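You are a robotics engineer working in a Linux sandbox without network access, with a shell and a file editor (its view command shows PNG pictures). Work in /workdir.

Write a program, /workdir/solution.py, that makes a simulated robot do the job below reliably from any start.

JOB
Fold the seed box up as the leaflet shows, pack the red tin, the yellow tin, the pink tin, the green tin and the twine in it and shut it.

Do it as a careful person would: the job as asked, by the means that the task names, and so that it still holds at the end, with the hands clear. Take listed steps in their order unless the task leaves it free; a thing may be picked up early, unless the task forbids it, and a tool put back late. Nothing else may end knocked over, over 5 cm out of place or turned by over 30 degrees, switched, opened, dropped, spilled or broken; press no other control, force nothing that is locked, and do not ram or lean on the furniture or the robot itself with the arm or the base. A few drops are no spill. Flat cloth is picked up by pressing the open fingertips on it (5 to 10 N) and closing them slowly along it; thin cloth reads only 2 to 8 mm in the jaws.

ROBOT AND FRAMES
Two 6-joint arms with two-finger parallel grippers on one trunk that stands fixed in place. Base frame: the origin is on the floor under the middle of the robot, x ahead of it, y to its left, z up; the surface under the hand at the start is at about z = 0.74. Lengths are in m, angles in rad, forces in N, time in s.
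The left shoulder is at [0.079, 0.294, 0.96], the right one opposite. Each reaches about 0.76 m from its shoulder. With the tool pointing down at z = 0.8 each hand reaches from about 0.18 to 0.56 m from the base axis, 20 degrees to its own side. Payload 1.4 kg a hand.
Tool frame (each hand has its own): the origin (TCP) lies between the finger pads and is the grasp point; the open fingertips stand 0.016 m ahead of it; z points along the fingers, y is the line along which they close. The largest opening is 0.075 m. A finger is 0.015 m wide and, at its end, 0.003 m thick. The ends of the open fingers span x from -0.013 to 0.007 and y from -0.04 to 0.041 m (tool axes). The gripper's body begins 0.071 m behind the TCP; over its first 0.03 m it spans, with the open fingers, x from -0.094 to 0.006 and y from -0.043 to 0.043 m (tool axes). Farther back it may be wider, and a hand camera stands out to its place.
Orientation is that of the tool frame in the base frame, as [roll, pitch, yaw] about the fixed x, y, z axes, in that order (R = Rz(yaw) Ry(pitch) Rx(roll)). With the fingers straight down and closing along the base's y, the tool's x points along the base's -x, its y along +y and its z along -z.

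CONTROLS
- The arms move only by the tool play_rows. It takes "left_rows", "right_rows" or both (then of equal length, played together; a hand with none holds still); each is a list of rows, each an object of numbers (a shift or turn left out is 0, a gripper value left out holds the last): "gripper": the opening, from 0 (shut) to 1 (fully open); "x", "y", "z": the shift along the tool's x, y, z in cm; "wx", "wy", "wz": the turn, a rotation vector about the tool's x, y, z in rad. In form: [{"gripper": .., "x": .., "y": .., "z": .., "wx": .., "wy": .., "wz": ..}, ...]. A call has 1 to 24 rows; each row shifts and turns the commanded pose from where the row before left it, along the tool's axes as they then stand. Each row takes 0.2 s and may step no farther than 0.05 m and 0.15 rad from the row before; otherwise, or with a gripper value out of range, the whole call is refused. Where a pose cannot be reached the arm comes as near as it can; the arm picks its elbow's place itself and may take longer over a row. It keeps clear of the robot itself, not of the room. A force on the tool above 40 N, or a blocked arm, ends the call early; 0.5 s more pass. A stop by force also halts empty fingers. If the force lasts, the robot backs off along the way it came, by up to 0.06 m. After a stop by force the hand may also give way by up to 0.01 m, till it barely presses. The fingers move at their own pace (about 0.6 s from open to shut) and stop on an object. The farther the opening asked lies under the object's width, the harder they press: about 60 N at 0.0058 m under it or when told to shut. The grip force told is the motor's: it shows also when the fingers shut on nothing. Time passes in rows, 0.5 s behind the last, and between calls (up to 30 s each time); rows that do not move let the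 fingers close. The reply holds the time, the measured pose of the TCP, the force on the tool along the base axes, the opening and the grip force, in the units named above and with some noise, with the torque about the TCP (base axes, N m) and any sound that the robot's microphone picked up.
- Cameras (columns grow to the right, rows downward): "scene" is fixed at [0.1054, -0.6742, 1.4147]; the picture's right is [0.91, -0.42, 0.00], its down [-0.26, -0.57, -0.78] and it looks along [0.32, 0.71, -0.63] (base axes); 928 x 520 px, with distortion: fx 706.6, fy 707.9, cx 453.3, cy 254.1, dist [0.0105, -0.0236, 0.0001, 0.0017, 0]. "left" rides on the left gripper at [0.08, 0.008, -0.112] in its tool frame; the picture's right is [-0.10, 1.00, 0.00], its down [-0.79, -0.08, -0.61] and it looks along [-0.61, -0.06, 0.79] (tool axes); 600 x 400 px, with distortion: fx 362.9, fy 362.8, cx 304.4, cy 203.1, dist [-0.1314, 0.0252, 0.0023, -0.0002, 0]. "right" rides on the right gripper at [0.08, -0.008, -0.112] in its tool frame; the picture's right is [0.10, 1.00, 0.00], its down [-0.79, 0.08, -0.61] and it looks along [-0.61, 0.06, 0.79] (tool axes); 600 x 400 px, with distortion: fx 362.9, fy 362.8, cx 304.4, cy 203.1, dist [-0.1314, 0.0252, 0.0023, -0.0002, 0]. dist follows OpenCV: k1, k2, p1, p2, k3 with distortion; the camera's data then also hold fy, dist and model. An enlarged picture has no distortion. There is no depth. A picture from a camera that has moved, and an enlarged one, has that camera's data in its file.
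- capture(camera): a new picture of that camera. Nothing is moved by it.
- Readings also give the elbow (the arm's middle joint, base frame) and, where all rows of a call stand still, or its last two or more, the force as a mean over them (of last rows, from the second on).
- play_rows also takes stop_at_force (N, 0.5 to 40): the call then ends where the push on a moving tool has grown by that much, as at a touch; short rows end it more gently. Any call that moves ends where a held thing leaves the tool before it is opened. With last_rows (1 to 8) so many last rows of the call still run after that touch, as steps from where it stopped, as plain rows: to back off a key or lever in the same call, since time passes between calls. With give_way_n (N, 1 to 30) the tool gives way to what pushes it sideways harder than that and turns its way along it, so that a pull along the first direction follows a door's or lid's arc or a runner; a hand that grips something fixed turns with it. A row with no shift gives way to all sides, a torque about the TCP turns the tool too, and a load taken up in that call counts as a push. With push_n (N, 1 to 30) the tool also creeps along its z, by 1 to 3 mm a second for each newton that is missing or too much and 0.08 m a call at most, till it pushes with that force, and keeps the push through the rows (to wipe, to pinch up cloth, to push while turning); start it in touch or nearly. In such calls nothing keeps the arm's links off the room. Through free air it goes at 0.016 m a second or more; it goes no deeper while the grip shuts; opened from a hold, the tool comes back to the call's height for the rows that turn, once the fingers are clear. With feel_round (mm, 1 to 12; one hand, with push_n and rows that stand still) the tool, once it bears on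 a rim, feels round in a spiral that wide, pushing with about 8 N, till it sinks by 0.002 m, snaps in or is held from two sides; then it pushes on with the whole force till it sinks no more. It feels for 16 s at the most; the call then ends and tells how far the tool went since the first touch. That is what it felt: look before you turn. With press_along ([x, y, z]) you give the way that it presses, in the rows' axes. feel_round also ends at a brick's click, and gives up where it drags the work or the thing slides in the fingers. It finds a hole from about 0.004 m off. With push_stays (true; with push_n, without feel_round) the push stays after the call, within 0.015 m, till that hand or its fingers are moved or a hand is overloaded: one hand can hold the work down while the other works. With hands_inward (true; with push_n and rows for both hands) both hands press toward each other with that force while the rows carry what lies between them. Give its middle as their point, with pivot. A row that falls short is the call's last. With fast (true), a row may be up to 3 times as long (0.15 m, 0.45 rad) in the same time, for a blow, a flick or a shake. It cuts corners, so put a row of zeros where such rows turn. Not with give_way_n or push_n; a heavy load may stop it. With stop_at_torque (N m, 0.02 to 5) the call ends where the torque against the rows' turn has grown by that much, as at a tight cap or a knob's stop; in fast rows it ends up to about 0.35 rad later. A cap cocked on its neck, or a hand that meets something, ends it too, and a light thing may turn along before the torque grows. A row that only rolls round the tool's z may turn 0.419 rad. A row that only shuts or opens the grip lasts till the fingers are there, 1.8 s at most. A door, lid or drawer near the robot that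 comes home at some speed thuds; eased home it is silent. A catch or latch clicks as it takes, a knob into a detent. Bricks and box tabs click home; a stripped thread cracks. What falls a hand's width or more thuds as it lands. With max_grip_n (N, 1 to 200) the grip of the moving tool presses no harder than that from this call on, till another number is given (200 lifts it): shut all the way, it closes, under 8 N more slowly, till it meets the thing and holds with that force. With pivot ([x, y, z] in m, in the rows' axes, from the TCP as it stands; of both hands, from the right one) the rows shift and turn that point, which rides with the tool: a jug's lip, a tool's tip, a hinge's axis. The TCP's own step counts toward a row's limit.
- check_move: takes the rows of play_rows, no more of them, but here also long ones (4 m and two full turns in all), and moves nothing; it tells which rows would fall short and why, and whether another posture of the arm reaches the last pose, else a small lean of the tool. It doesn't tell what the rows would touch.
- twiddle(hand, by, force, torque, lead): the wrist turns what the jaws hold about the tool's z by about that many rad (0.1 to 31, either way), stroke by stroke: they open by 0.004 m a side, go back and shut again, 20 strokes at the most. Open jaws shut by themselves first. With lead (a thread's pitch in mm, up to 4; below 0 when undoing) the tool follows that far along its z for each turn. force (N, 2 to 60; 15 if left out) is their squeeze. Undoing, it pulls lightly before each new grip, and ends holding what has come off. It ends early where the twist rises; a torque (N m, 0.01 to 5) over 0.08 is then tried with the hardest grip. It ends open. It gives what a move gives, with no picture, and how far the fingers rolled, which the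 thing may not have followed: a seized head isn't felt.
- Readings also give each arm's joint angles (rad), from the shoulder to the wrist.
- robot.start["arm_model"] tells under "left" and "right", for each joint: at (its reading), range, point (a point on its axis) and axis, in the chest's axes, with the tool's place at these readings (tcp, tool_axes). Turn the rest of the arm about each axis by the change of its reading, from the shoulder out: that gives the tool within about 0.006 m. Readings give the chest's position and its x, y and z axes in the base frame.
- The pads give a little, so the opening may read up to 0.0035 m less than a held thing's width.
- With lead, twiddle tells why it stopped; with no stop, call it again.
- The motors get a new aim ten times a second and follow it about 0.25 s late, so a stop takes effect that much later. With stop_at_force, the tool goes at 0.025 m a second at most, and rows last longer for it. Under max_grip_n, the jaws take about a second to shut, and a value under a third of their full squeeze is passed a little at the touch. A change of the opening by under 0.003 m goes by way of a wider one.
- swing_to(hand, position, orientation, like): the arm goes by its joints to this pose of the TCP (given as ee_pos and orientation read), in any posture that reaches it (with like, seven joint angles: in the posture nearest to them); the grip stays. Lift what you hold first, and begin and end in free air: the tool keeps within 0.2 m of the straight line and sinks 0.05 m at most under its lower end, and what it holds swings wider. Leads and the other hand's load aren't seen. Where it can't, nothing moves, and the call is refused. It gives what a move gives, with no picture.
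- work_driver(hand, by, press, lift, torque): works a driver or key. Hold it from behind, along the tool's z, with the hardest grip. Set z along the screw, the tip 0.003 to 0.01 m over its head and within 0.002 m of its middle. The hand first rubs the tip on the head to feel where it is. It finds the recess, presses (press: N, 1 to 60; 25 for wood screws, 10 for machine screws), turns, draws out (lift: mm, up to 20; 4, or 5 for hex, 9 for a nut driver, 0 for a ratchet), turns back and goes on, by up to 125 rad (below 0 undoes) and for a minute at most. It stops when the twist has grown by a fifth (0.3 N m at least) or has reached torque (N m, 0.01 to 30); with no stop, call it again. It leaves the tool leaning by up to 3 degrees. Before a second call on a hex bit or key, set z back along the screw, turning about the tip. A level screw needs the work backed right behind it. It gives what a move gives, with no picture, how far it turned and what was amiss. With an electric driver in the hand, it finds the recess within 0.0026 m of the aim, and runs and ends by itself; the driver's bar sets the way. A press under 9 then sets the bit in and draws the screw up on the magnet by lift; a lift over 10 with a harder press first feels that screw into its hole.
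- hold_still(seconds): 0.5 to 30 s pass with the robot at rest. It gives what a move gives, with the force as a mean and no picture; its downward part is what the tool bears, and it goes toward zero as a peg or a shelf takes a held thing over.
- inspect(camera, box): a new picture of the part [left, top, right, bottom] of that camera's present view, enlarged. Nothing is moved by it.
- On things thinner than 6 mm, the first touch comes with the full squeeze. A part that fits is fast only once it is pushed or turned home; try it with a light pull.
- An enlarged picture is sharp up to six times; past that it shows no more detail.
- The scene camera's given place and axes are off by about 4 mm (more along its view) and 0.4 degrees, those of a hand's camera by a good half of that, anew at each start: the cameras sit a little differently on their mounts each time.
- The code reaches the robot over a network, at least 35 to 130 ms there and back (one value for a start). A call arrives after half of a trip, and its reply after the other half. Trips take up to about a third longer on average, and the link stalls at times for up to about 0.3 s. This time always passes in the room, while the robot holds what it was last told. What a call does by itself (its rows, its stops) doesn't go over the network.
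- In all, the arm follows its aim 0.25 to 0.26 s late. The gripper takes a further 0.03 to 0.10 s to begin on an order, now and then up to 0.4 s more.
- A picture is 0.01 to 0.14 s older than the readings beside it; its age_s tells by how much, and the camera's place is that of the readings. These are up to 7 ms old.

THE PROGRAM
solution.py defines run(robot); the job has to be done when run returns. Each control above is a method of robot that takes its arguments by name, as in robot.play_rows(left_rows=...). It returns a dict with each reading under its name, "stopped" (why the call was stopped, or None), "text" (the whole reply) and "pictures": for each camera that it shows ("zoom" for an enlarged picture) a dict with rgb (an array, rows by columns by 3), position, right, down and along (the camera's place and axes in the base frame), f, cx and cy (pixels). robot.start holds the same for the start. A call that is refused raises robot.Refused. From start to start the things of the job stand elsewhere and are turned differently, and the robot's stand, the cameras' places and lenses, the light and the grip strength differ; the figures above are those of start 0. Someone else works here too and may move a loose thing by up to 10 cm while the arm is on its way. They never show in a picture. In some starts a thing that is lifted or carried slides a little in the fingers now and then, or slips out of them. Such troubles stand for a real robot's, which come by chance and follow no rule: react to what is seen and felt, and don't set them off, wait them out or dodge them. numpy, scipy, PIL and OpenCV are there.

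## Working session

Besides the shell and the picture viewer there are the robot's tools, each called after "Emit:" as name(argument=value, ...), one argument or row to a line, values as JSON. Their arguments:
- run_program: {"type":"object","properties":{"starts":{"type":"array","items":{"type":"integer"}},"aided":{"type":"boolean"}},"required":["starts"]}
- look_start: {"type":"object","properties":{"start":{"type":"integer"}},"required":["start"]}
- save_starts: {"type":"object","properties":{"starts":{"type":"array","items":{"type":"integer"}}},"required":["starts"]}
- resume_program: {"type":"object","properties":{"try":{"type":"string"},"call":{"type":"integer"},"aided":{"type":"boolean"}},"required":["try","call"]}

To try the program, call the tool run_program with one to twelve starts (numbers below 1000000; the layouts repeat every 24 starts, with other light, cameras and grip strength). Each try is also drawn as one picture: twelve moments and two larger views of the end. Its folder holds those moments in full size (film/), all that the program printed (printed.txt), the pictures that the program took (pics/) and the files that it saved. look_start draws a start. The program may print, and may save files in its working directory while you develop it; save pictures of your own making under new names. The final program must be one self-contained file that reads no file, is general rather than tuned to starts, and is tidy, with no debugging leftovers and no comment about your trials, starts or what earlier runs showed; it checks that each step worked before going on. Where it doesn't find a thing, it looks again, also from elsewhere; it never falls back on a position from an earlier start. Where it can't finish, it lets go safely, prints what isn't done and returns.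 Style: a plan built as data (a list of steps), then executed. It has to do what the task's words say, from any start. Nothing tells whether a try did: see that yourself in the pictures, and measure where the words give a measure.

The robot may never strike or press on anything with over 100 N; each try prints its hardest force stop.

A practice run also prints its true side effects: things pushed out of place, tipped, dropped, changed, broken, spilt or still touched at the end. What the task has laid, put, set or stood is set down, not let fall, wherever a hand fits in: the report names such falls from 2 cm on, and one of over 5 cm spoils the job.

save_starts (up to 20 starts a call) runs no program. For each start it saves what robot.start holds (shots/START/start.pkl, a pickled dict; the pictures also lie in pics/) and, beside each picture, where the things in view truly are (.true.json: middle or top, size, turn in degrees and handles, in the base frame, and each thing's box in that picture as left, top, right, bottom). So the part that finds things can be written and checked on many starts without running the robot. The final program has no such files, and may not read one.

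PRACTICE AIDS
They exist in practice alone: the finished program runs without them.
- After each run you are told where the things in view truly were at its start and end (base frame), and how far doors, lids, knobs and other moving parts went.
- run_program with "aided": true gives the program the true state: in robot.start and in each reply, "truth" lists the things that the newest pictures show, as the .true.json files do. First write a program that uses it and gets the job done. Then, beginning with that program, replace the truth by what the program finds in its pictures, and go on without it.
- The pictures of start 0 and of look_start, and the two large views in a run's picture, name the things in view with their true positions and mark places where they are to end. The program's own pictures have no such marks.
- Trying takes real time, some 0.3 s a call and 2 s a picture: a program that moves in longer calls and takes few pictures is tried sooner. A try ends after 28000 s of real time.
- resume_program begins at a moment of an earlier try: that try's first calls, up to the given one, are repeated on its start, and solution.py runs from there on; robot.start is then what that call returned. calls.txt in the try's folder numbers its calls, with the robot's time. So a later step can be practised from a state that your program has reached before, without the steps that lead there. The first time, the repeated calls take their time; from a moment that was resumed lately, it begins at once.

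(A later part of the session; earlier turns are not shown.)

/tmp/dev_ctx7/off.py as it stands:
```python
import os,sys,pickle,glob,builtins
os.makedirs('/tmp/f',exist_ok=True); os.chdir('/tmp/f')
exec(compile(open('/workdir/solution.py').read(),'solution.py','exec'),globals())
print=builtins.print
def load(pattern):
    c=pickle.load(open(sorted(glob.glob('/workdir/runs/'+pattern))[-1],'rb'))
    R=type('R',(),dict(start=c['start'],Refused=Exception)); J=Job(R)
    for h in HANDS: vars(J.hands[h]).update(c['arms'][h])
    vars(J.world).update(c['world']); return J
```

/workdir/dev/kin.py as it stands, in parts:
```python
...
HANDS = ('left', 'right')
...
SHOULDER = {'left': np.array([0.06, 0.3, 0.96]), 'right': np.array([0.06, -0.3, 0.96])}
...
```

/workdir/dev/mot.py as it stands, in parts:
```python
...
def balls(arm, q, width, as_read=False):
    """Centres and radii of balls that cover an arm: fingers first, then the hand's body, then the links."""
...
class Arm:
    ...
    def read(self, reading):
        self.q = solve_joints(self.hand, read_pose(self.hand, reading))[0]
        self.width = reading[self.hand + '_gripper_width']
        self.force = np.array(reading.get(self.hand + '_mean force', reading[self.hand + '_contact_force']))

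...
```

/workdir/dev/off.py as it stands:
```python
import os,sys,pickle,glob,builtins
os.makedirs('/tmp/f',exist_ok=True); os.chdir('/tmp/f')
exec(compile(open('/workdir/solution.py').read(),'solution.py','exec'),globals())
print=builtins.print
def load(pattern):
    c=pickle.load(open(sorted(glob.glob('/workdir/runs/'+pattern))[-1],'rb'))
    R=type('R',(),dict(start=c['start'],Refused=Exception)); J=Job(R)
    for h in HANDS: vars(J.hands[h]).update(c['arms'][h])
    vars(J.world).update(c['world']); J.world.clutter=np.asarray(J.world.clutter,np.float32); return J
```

```bash
cd /workdir; cat > /tmp/t.py <<'E'
exec(open('/workdir/dev/off.py').read())
J=load('056_start2/ck_3_*'); res=pickle.load(open('/tmp/res.pkl','rb'))
out=[]
for r in res:
    h=r[1]; c,rad=balls(J.hands[h],r[10],.075,True); c,rad=c[:-11],rad[:-11]
    d=np.min([np.hypot(*(c[:,:2]-SHOULDER[k][:2]).T)-rad for k in HANDS],0); i=d.argmin()
    if d[i]<0.085: out.append((round(1000*d[i]),r[0],round(r[3]),i,round(1000*c[i,2]),h[0],r[2]))
for o in sorted(out):
    if o[2]>8 or not o[1]: print(o)
E
python3 /tmp/t.py; grep -B2 -A3 "would meet" runs/056_start4/log.txt | cut -c1-150 | tail -14
```

```text
(30, True, 22, np.int64(80), 921, 'r', 11)
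(34, True, 9, np.int64(80), 913, 'l', 13)
(35, True, 19, np.int64(80), 913, 'l', 10)
(35, True, 22, np.int64(80), 915, 'l', 9)
(38, True, 35, np.int64(80), 915, 'l', 4)
(40, True, 30, np.int64(80), 928, 'l', 6)
(47, True, 40, np.int64(80), 983, 'l', 3)
(48, True, 22, np.int64(80), 929, 'l', 9)
(48, True, 39, np.int64(80), 920, 'l', 3)
(49, True, 38, np.int64(80), 961, 'l', 3)
(50, True, 33, np.int64(80), 931, 'l', 5)
(52, True, 39, np.int64(80), 967, 'l', 3)
(55, True, 36, np.int64(80), 956, 'l', 4)
(55, True, 40, np.int64(80), 932, 'r', 3)
(56, True, 21, np.int64(80), 959, 'l', 9)
(57, True, 9, np.int64(55), 902, 'l', 21)
(59, True, 25, np.int64(80), 943, 'l', 8)
(60, False, 7, np.int64(80), 975, 'l', 23)
(60, True, 10, np.int64(80), 926, 'l', 13)
(60, True, 19, np.int64(80), 940, 'l', 10)
(61, False, 23, np.int64(80), 895, 'l', 23)
(61, True, 39, np.int64(80), 976, 'l', 3)
(62, True, 12, np.int64(27), 936, 'l', 22)
(68, False, 5, np.int64(80), 896, 'l', 23)
(69, False, 14, np.int64(80), 886, 'r', 23)
(70, False, 20, np.int64(80), 925, 'r', 23)
(72, False, 9, np.int64(52), 929, 'r', 23)
(74, False, 28, np.int64(80), 900, 'r', 23)
(78, False, 21, np.int64(80), 893, 'l', 23)
(79, False, -12, np.int64(55), 739, 'r', 23)
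(80, False, -12, np.int64(55), 763, 'r', 23)
(80, False, 11, np.int64(80), 891, 'r', 23)
(81, False, -12, np.int64(31), 671, 'l', 23)
(81, False, 16, np.int64(0), 868, 'r', 23)
(82, False, -20, np.int64(80), 731, 'r', 23)
(82, False, -12, np.int64(20), 718, 'l', 23)
(82, False, -11, np.int64(28), 718, 'l', 23)
(83, False, -18, np.int64(80), 744, 'l', 23)
(83, False, 6, np.int64(80), 878, 'l', 23)
(84, False, -12, np.int64(20), 734, 'l', 23)
(84, False, -12, np.int64(49), 699, 'l', 23)
(84, False, -12, np.int64(53), 734, 'l', 23)
(84, False, -11, np.int64(31), 674, 'l', 23)
(84, False, 30, np.int64(80), 902, 'l', 23)
look v34 err 1 0 -1 | 
[223] L -40 54 0 e 0 4 -1 w0.1/40 n 0 -1 -20 | 
TROUBLE [<1648 in side>, <1566 in raise_panel>, <1502 in lift_edge>] right hand out of reach, approached as far as the arm can: row 1 (row 1: the arm 
  view 0  share 0.93 score 78 lead 157 doubt 23.2 {'NS': -1}
TROUBLE [<1599 in recover>, <1411 in look>, <1186 in look>] left hand out of reach, approached as far as the arm can: row 7 (row 7: the arm would meet
  view 0  share 0.93 score 78 lead 63 doubt 23.2 {'NS': -1}
TROUBLE [<1599 in recover>, <1411 in look>, <1186 in look>] left hand out of reach, approached as far as the arm can: row 9 (row 9: the arm would meet
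GIVEN UP
```

```bash
cd /workdir; F="== 1 far" N=75 A=1 dev/lg 056 8 | grep -v "  view"; F="== 1 far" N=22 A=1 dev/lg 056 5 11 | grep -v "  view"
```

```text
## 8
== 1 far side up
arrange 0.0036 ['left', 25, 1, 30] [-20, -50]
look v26 err 0 -0 -0 | 
[118] R -22 -54 -2 e -2 -4 -3 w0.0/36 n 0 1 -18 | 
[120] L 154 27 -1 e -3 2 1 w75.2/0 n 1 -1 -1 | 
[122] L 146 25 -3 e -2 0 -1 w75.3/0 n -6 0 -4 | 
[123] L 104 28 -4 e -7 3 -4 w74.6/0 n -5 0 -12 | 
[124] L 105 27 -3 e -7 2 -3 w73.1/6 n -4 0 -12 | 
[125] L 105 28 -4 e -7 3 -4 w71.1/9 n -5 0 -12 | 
[132] L 74 27 0 e 0 2 -1 w67.3/0 n 0 0 -5 | 
[134] L 158 26 42 e -2 1 -3 w75.1/0 n 0 0 1 | 
look v28 err -1 1 -0 | 
[151] L 158 25 0 e 1 0 2 w75.1/0 n 0 0 -1 | box 338 122 18
[153] L 144 25 -3 e -4 0 -1 w75.1/0 n -6 0 -4 | 
[154] L 102 29 6 e -41 4 -14 w75.1/0 n -1 0 1 | box 338 122 19
[155] L 100 28 21 e -33 3 -11 w75.1/0 n -1 0 -0 | 
[157] L 81 24 46 e -4 -1 0 w75.1/0 n 0 0 -2 | 
[158] L 67 26 38 e 0 1 1 w75.1/0 n 0 -1 -1 | 
[159] L 57 26 29 e -4 1 -1 w75.1/0 n 0 0 -1 | 
[169] L 117 25 89 e 2 0 3 w75.1/0 n 0 -1 -1 | 
look v30 err -0 1 -1 | 
[183] L 161 22 4 e 4 -3 5 w75.1/0 n 0 0 -2 | 
[185] L 144 25 -3 e -4 0 -1 w75.1/0 n -6 0 -5 | 
[186] L 103 28 -4 e -7 3 -4 w75.1/0 n -5 0 -13 | 
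[188] L 106 26 -3 e -6 1 -3 w73.4/7 n -5 0 -13 | 
[189] L 107 28 -3 e -4 3 -3 w65.1/8 n -5 0 -13 | box 337 121 19 FS=1
[191] L 78 28 0 e -3 3 -1 w61.6/0 n 0 -1 -6 | FS=0
[193] L 165 21 52 e 5 -4 7 w74.9/0 n 0 0 -2 | 
look v32 err -0 2 -1 | 
[205] L 163 22 3 e 6 -3 5 w74.9/0 n 0 0 -1 | 
[206] L 146 25 -3 e -2 0 -1 w75.0/2 n -6 0 -4 | 
[208] L 104 28 8 e -38 3 -11 w74.6/0 n -1 0 -1 | 
[209] L 101 27 20 e -32 2 -12 w74.6/0 n -1 1 1 | 
[211] L 79 27 44 e -8 2 -2 w74.6/0 n 0 0 -2 | 
[212] L 64 26 36 e -1 1 0 w74.6/0 n 0 -1 -2 | 
[222] L 132 23 86 e 6 -2 3 w74.6/0 n -1 0 0 | 
look v34 err -1 1 -1 | 
[236] L 159 25 2 e 2 0 4 w74.6/0 n 0 -1 -2 | 
[238] L 143 26 -2 e -5 1 -1 w75.0/2 n -6 0 -5 | 
[239] L 103 29 -4 e -7 4 -4 w75.0/2 n -5 0 -13 | 
[240] L 104 29 -4 e -8 4 -4 w72.8/6 n -5 0 -14 | 
[241] L 106 28 -4 e -5 3 -4 w67.0/11 n -5 0 -13 | FS=1
[244] L 79 28 0 e 0 3 -1 w63.5/0 n 0 0 -6 | box 336 121 19
[246] L 163 26 48 e 3 1 3 w75.1/0 n 0 -1 -1 | 
look v36 err -1 1 -1 | 
[257] L 159 24 -1 e 2 -1 1 w75.1/0 n 0 0 0 | 
[259] L 147 23 -3 e -1 -2 -1 w75.1/0 n -7 1 -3 | 
[260] L 102 28 4 e -40 3 -16 w75.1/0 n -2 1 3 | box 335 121 19
[261] L 99 27 19 e -34 2 -13 w75.1/0 n -1 1 2 | 
[263] L 74 26 40 e -11 1 -6 w75.1/0 n 0 1 1 | 
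[264] L 61 23 31 e 0 -2 -1 w75.1/0 n 0 1 2 | 
[275] L 123 23 84 e 1 -2 -1 w75.1/0 n -1 1 1 | 
look v38 err 0 1 -0 | 
[287] L 159 24 2 e 2 -1 4 w75.1/0 n 0 0 -2 | box 335 120 19
[289] L 142 26 -3 e -6 1 -1 w75.1/0 n -6 0 -5 | 
[290] L 102 28 -4 e -8 3 -4 w75.1/0 n -5 0 -14 | 
[291] L 104 28 -4 e -8 3 -4 w73.7/7 n -5 0 -14 | 
[293] L 107 28 -3 e -4 3 -3 w65.5/11 n -5 0 -13 | 
[295] L 79 28 1 e -2 3 -1 w61.5/0 n 0 -1 -7 | FS=3
[297] L 160 23 50 e 0 -2 5 w75.1/0 n 1 -1 -3 | 
## 5
== 1 far side up
arrange 0.0123 ['left', 25, -1, 0] [-20, -30]
look v26 err -1 3 0 | 
[115] R -23 -33 -3 e -3 -3 -4 w0.2/37 n 0 0 -18 | 
[118] L 158 25 1 e 1 0 2 w74.6/0 n 0 0 -1 | 
[120] L 148 24 -2 e 0 -1 -0 w74.7/1 n -7 0 -4 | 
[121] L 108 26 -2 e -2 1 -2 w74.4/0 n -5 0 -12 | 
[123] L 108 26 -2 e -4 1 -2 w72.4/6 n -5 0 -13 | 
[124] L 108 26 -2 e -4 1 -2 w71.7/11 n -5 0 -13 | 
[126] L 74 27 1 e 0 2 -0 w67.7/0 n 0 0 -5 | FS=5
[128] L 161 26 44 e 1 1 -1 w74.9/0 n 0 0 0 | 
look v28 err 1 1 0 | 
[138] L 157 25 1 e 0 0 2 w75.1/0 n 0 0 -1 | 
[140] L 144 24 -2 e -4 -1 -0 w75.0/0 n -6 0 -5 | 
[141] L 139 24 17 e -4 -1 -3 w75.0/1 n -6 0 3 | FS=25
[142] L 132 24 29 e -1 -1 -2 w75.0/0 n -6 0 3 | FS=42
[143] L 114 24 43 e -5 -1 1 w75.0/1 n -5 0 0 | FS=66
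[144] L 91 25 47 e -6 0 -0 w75.0/0 n -4 0 -2 | FS=94
[145] L 69 25 40 e -7 0 -3 w75.0/1 n -2 0 -2 | FS=123
## 11
== 1 far side up
arrange 0.0145 ['left', 0, -1, 0] [-20, -30]
look v26 err -0 2 0 | 
[120] R -21 -30 2 e -1 0 0 w0.3/42 n 0 0 -5 | 
[125] L 156 0 1 e -1 0 2 w74.9/0 n 0 0 -1 | 
[127] L 143 0 -2 e -5 0 -1 w75.0/0 n -6 0 -5 | box 330 62 -30
[128] L 105 1 -2 e -5 1 -2 w75.0/0 n -4 0 -13 | 
[129] L 106 1 -2 e -6 1 -2 w73.2/7 n -4 0 -13 | 
[131] L 111 2 -1 e -1 2 -1 w58.6/7 n -5 0 -13 | box 329 64 -29 FS=2
[134] L 84 2 1 e -4 2 -0 w55.7/0 n 1 0 -6 | FS=0
[135] L 158 2 49 e -2 2 4 w75.0/0 n 1 -1 -2 | 
look v28 err 1 2 -0 | 
[149] L 160 0 4 e 3 0 5 w75.0/0 n 0 0 -1 | 
[151] L 142 0 -2 e -6 0 -1 w75.1/2 n -6 0 -5 | 
[153] L 101 1 6 e -41 1 -13 w74.6/0 n -2 -1 2 | box 328 65 -29
[154] L 98 2 21 e -35 2 -11 w74.6/0 n -1 -1 1 | 
[155] L 74 1 42 e -9 1 -4 w74.6/0 n 0 0 -0 | 
[156] L 62 2 32 e 0 2 0 w74.6/0 n 0 0 -1 | 
[167] L 123 0 85 e 1 0 1 w74.6/0 n 0 0 -0 | 
```

```bash
cd /workdir; cat dev/sub.py; cat dev/goods.py; cat dev/dry.py dev/fake.py
```

```text
def sub(f,*pairs):
    f='/workdir/dev/'+f; s=open(f).read()
    for a,b in zip(pairs[::2],pairs[1::2]):
        assert a in s,(f,a); s=s.replace(a,b)
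    open(f,'w').write(s)
def swap(f,start,end,new):
    f='/workdir/dev/'+f; s=open(f).read(); i=s.index(start); j=len(s) if end is None else s.index(end,i+1)
    open(f,'w').write(s[:i]+new+s[j:])
# The things to pack, in their order: height (m), width (m), and the colour of a tin's lid against its white label.
GOODS = {'red tin': (0.02, 0.043, (0.9, -0.12)), 'yellow tin': (0.02, 0.043, (0.14, -0.89)), 'pink tin': (0.02, 0.043, (0.4, 0.18)),
         'green tin': (0.02, 0.043, (-0.39, -0.63)), 'twine': (0.022, 0.04, None)}
SHELF = TABLE + 0.005


def ring_mean(image, inner, outer):
    radius = np.hypot(*np.meshgrid(*[np.arange(-outer, outer + 1)] * 2))
    ring = ((radius >= inner) & (radius <= outer + 0.3)).astype(np.float32)
    return cv2.filter2D(image, -1, ring / ring.sum(), borderType=cv2.BORDER_CONSTANT)


def ring_spread(image, inner, outer):
    spread = np.maximum(ring_mean(image ** 2, inner, outer) - ring_mean(image, inner, outer) ** 2, 0)
    return np.sqrt(spread.reshape(*image.shape[:2], -1).sum(2))


def in_sight(view, points):
    """Whether the picture shows these points from above, clear of the robot's own hands."""
    sight = apply(inverse(view.T), points)
    distance = np.linalg.norm(sight, axis=-1)
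    free = sample(view, view.free.astype(np.float32), points) > 0.99
    return free & (sight[..., 2] > 0.6 * distance) & (view.T[2, 3] - points[..., 2] > 0.35 * distance)


def spot(view, name, centre, reach):
    """The middle of a thing's foot and how clearly its top shows, searched within reach (m) of a place; or None."""
    height, _, tint = GOODS[name]
    x, y = np.meshgrid(*[np.arange(c - reach - 0.025, c + reach + 0.025, 0.001) for c in centre[:2]], indexing='ij')
    points = np.dstack([x, y, 0 * x + centre[2] + height])
    seen = in_sight(view, points[::5, ::5])
    if seen.sum() < 40:
        return None
    rows, columns = (np.flatnonzero(seen.any(axis)) for axis in (1, 0))
    points = points[5 * rows[0]:5 * rows[-1] + 5, 5 * columns[0]:5 * columns[-1] + 5]
    log = sample(view, np.log(view.rgb.astype(np.float32) + 4), points)
    colour, light = log[..., ::2] - log[..., 1:2], log.mean(2)
    if tint:
        label, size = ring_mean(colour, 0, 12), np.linalg.norm(tint)
        contrast = (ring_mean(colour, 16, 19) - label) / size
        along, aside = contrast @ unit(tint), np.abs(contrast @ (unit(tint)[::-1] * [1, -1]))
        score = along - aside - (ring_spread(colour, 16, 19) + ring_spread(colour, 0, 12)) / size
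        score *= (aside < 0.35 * along) & (np.linalg.norm(label, axis=2) < 0.35)
    else:
        darkest = cv2.erode(cv2.blur(light, (2, 2)), (np.abs(np.hypot(*np.mgrid[-9:10, -9:10]) - 8) < 1).astype(np.uint8))
        score = 2 * (darkest - ring_mean(light, 0, 2)) - 3 * ring_spread(light, 6, 16) - 5 * ring_spread(colour, 6, 16)
        score *= (ring_mean(colour, 6, 16) @ [1, -1] > 0.5) & (ring_spread(light, 6, 16) < 0.14) & (ring_spread(light, 22, 25) > 0.05)
    score = cv2.GaussianBlur((score * (ring_mean(in_sight(view, points).astype(np.float32), 0, 19) > 0.97)).astype(np.float32), (5, 5), 1)
    i, j = np.unravel_index(score.argmax(), score.shape)
    if score[i, j] < 0.2:
        return None
    near = np.s_[max(i - 3, 0):i + 4, max(j - 3, 0):j + 4]
    weight = np.maximum(score[near] - 0.8 * score[i, j], 0).ravel()
    return np.average(points[near].reshape(-1, 3), 0, weight) - height * UP, score[i, j]


def bare_table(views, box):
    """The cells of the table that some picture shows in the colour of wood or card."""
    floor = apply(box, np.stack(np.meshgrid(np.linspace(-0.08, 0.08, 9), np.linspace(-0.26, 0.1, 19), [0.0]), -1)[:, :, 0])
    bare = GRID[..., 0] < 0.2
    for hand in HANDS:
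        own = [view for view in views if view.posture[0] == hand]
        logs = [np.log(cv2.blur(view.rgb.astype(np.float32), (3, 3)) + 4) for view in own]
        card = np.median(np.concatenate([sample(view, log[..., ::2] - log[..., 1:2], floor)[in_sight(view, floor)] for view, log in zip(own, logs)]), 0)
        for view, log in zip(own, logs):
            like = np.all(np.abs(log[..., ::2] - log[..., 1:2] - card - [-0.03, 0.04]) < [0.08, 0.13], 2)
            if like.mean() > 0.02:
                like &= log.mean(2) > np.percentile(log.mean(2)[like], 75) - 0.7
                bare |= (sample(view, cv2.erode(like.astype(np.float32), np.ones((3, 3))), GRID) > 0.9) & in_sight(view, GRID)
    parts = ndi.label(ndi.binary_opening(ndi.binary_closing(np.pad(bare, 4, 'edge'), np.ones((3, 3))), np.ones((4, 4))))[0][4:-4, 4:-4]
    return parts == parts[0, 0]


def clutter_heights(bare, feet):
    """How high things may stand where the table is not bare: low round the goods, tall behind them, where the leaflet is."""
    depth = ndi.distance_transform_edt(~bare) * CELL
    distance = cdist(GRID.reshape(-1, 3)[:, :2], feet[:, :2])
    nearest, away = feet[distance.argmin(1)].reshape(GRID.shape), distance.min(1).reshape(bare.shape)
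    behind = (GRID[..., 0] > nearest[..., 0] + 0.05) & (np.abs(GRID[..., 1] - np.median(feet[:, 1])) < 0.3)
    heights = np.where(behind, np.minimum(0.01 + 2.7 * depth, 0.28), np.minimum(0.03 + depth, 0.1)) * ~bare
    return np.where(away < 0.025, 0.027, np.where(away < 0.062, 0.012 * ~bare, heights))
exec(open('/workdir/dev/off.py').read())
import time
maps=pickle.load(open('/workdir/dev/maps.pkl','rb'))
def rep(*a): pass
def snap(*a): pass
def report_good(*a): pass
def play(self,rows,**o):
    for h in rows: a=self[h]; a.q=a.aim.copy(); a.width=max(a.grip,getattr(self,'held',0) if o.get('max_grip_n')==40 or a.width>0.035 and a.grip==0 and getattr(self,'held',0) else 0)
    self.heard+='click'
Hands.play=play; Job.wait=lambda s,t:None
def look(s,h,e=None,back=True): s.world.fold.update({k:v+(3 if 'side' in k and v==70 else 16 if 'wing' in k else 5 if k in('back','lid') and v<10 else 0) for k,v in (e or {}).items()})
Job.look=look; Eyes.picture=lambda s,h:None; Eyes.track=lambda *a,**k:None
def spot(v,n,f,r): return np.array(f),1
for s in map(int,sys.argv[1:]):
    J=load(f'054_start{s}/ck_1*'); H,feet=maps[s]; J.world.furnish(H); J.world.goods=dict(zip(GOODS,feet)); J.world.packed={}; print('#####',s)
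    for title,step,*args in PLAN[1:int(os.environ.get('U',99))]:
        t0=time.process_time(); J.hands.held=0.041*(step is Job.pack)
        try: print(title[:14],end=': '); step(J,*args)
        except Trouble as e: print('TROUBLE',e,[(f.name,f.line[:90]) for f in traceback.extract_tb(e.__traceback__)[2:-1]]); J.hold=None
import sys; sys.path.insert(0,'/workdir/dev')
import dv, numpy as np
from dv import *
class Fake:
    """Moves exactly as told; for catching slips of the pen and poses out of reach."""
    Refused=type('Refused',(Exception,),{})
    def __init__(s,i):
        s.start=dv.start(i); s.start['truth']=list(dv.truth(i).values()); s.r=dict(s.start); s.n=0
        s.T={h:pose(Rot.from_euler('xyz',s.r[h+'_orientation']).as_matrix(),s.r[h+'_ee_pos']) for h in HANDS}
    def play_rows(s,**k):
        s.r=dict(s.r); s.n+=1
        for h in HANDS:
            for row in k.get(h+'_rows',[]):
                s.T[h]=s.T[h]@pose(from_rotvec([row.get(a,0) for a in('wx','wy','wz')]),[row.get(a,0)/100 for a in 'xyz'])
                if 'gripper' in row: s.r[h+'_gripper_width']=max(row['gripper']*.075,0.055 if k.get('max_grip_n')==4 else 0)
            s.r[h+'_ee_pos']=s.T[h][:3,3].tolist(); s.r[h+'_orientation']=Rot.from_matrix(s.T[h][:3,:3]).as_euler('xyz').tolist()
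        s.r['time_s']+=0.6+0.2*max(len(k.get(h+'_rows',[])) for h in HANDS); return s.r
    def hold_still(s,seconds): return s.r
    def capture(s,camera): return s.r
    def inspect(s,camera,box): return dict(pictures={'zoom':s.start['pictures'][camera]})
if __name__=='__main__':
    os.makedirs('/tmp/f',exist_ok=True); os.chdir('/tmp/f'); os.system('rm -f *.pkl'); g={}; exec(compile(open('/workdir/solution.py').read(),'solution.py','exec'),g)
    g['keep']=lambda *a:None; g['rep']=lambda *a:None; g['pickle']=type('P',(),{'dump':lambda *a:None})
    def survey(J): J.world.box=g['true_box'](J.hands.reading)
    g['Job'].survey=survey
    exec(open('/workdir/dev/fakehook.py').read(),g)
    for i in sys.argv[1:]:
        f=Fake(int(i)); g['print']('#### start',i); g['run'](f)
    os.system('cat log.txt')
```

View /workdir/runs/056_start0/film.png

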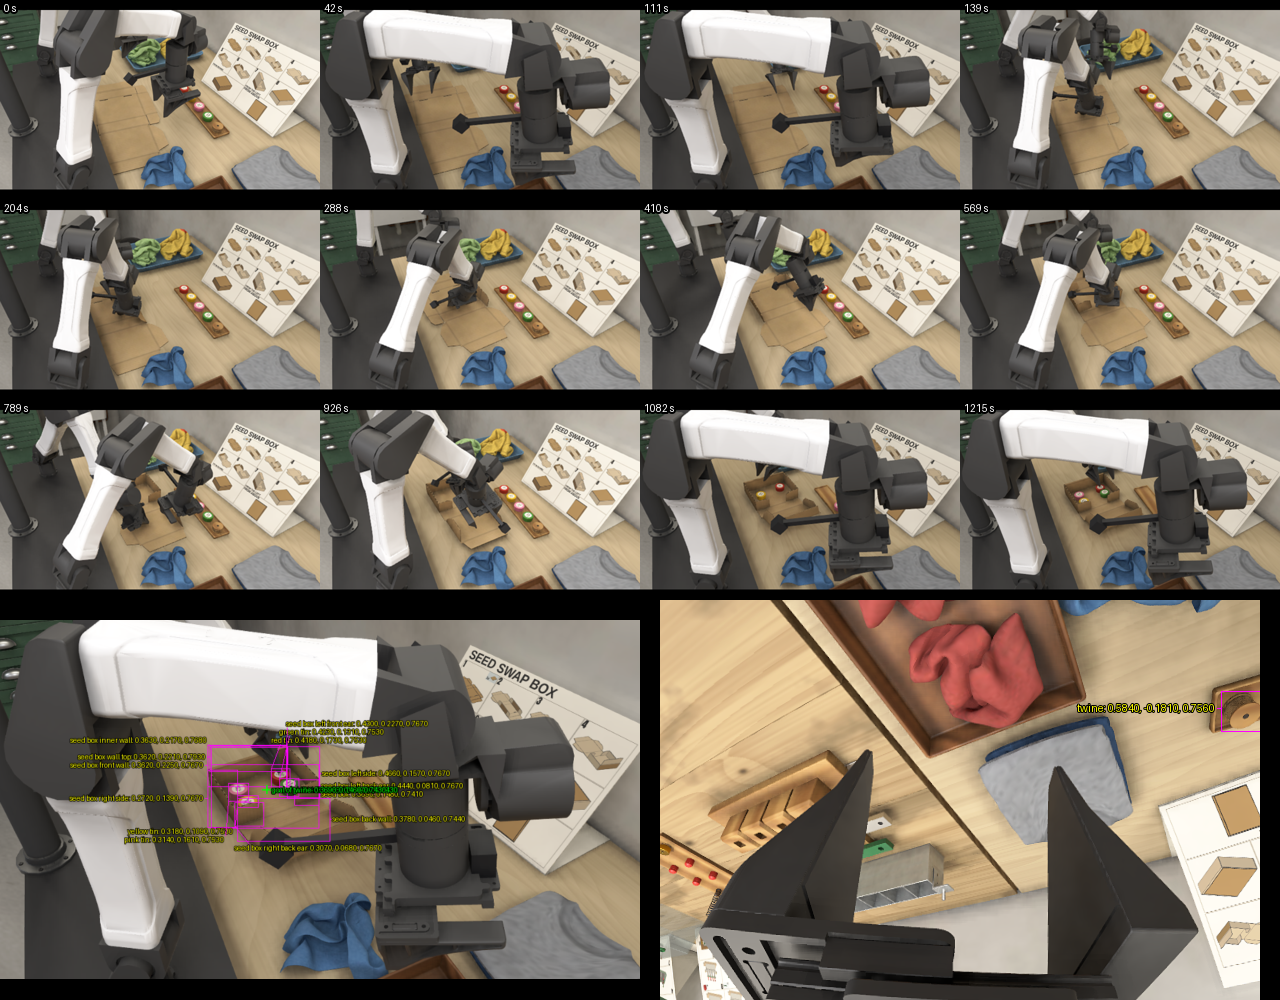

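```bash
cd /workdir; F="== 16 pack" N=12 A=1 dev/lg 056 0; cat dev/mon.py; python3 - <<'E'
import pickle,cv2,numpy as np
ims=[pickle.load(open(f'/workdir/runs/056_start0/v{n:03}.pkl','rb'))['view']['rgb'] for n in (85,86,87,101,102,104)]
cv2.imwrite('/tmp/a.png',np.vstack([np.hstack(ims[:3]),np.hstack(ims[3:])])[...,::-1])
E
```

```text
## 0
== 16 pack the green tin
carry green tin 5.3 left [-67.  52.] [-70.  52.] [ 55. -32.]
good v102 green tin 0.36 [ 9. -6.] | 
[1193] L 208 -289 40 e 2 0 -1 w60.0/0 n -1 1 1 | 
[1196] L 208 -290 23 e 2 -1 0 w60.0/0 n -1 1 1 | 
[1197] L 208 -290 21 e 2 -1 3 w59.9/0 n 0 0 -0 | 
[1199] L 208 -293 23 e 3 -4 5 w40.8/36 n -1 1 0 | green [ 595 -111  758] tilt 4 twine [ 584 -181  756]
[1201] L 204 -290 86 e -1 -1 8 w40.8/36 n 1 -1 -2 | green [ 586 -105  814] tilt 6
[1204] L 49 -31 75 e -6 1 -0 w40.8/36 n 2 -2 -2 | green [418 132 813] tilt 5
  view 0  share 0.82 score 97 lead 97 doubt 2.2 {}
look v103 err -0 0 -0 inner:98/91 | 
[1208] L 49 -31 41 e -6 1 -3 w40.8/35 n 1 -1 -0 | green [418 132 778] tilt 6
import sys; sys.path.insert(0,'/workdir/dev')
from dv import *
run=sys.argv[1]; pat=sys.argv[2] if len(sys.argv)>2 else ''; a=int(sys.argv[3]) if len(sys.argv)>3 else 0; b=int(sys.argv[4]) if len(sys.argv)>4 else 99; cols=int(sys.argv[5]) if len(sys.argv)>5 else 3
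fs=[f for f in sorted(glob.glob(f'/workdir/runs/{run}/pics/*.png')) if pat in os.path.basename(f) and not os.path.basename(f).startswith('000')][a:b]
ims=[]; W=1500//cols
for f in fs:
    im=np.array(Image.open(f).convert('RGB')); im=cv2.resize(im,(W,int(W*im.shape[0]/im.shape[1])),interpolation=cv2.INTER_AREA); cv2.putText(im,os.path.basename(f)[:-4],(3,14),0,0.5,(255,0,0),1); ims.append(im)
montage(ims,cols,'/tmp/a.png'); print(len(fs))
```

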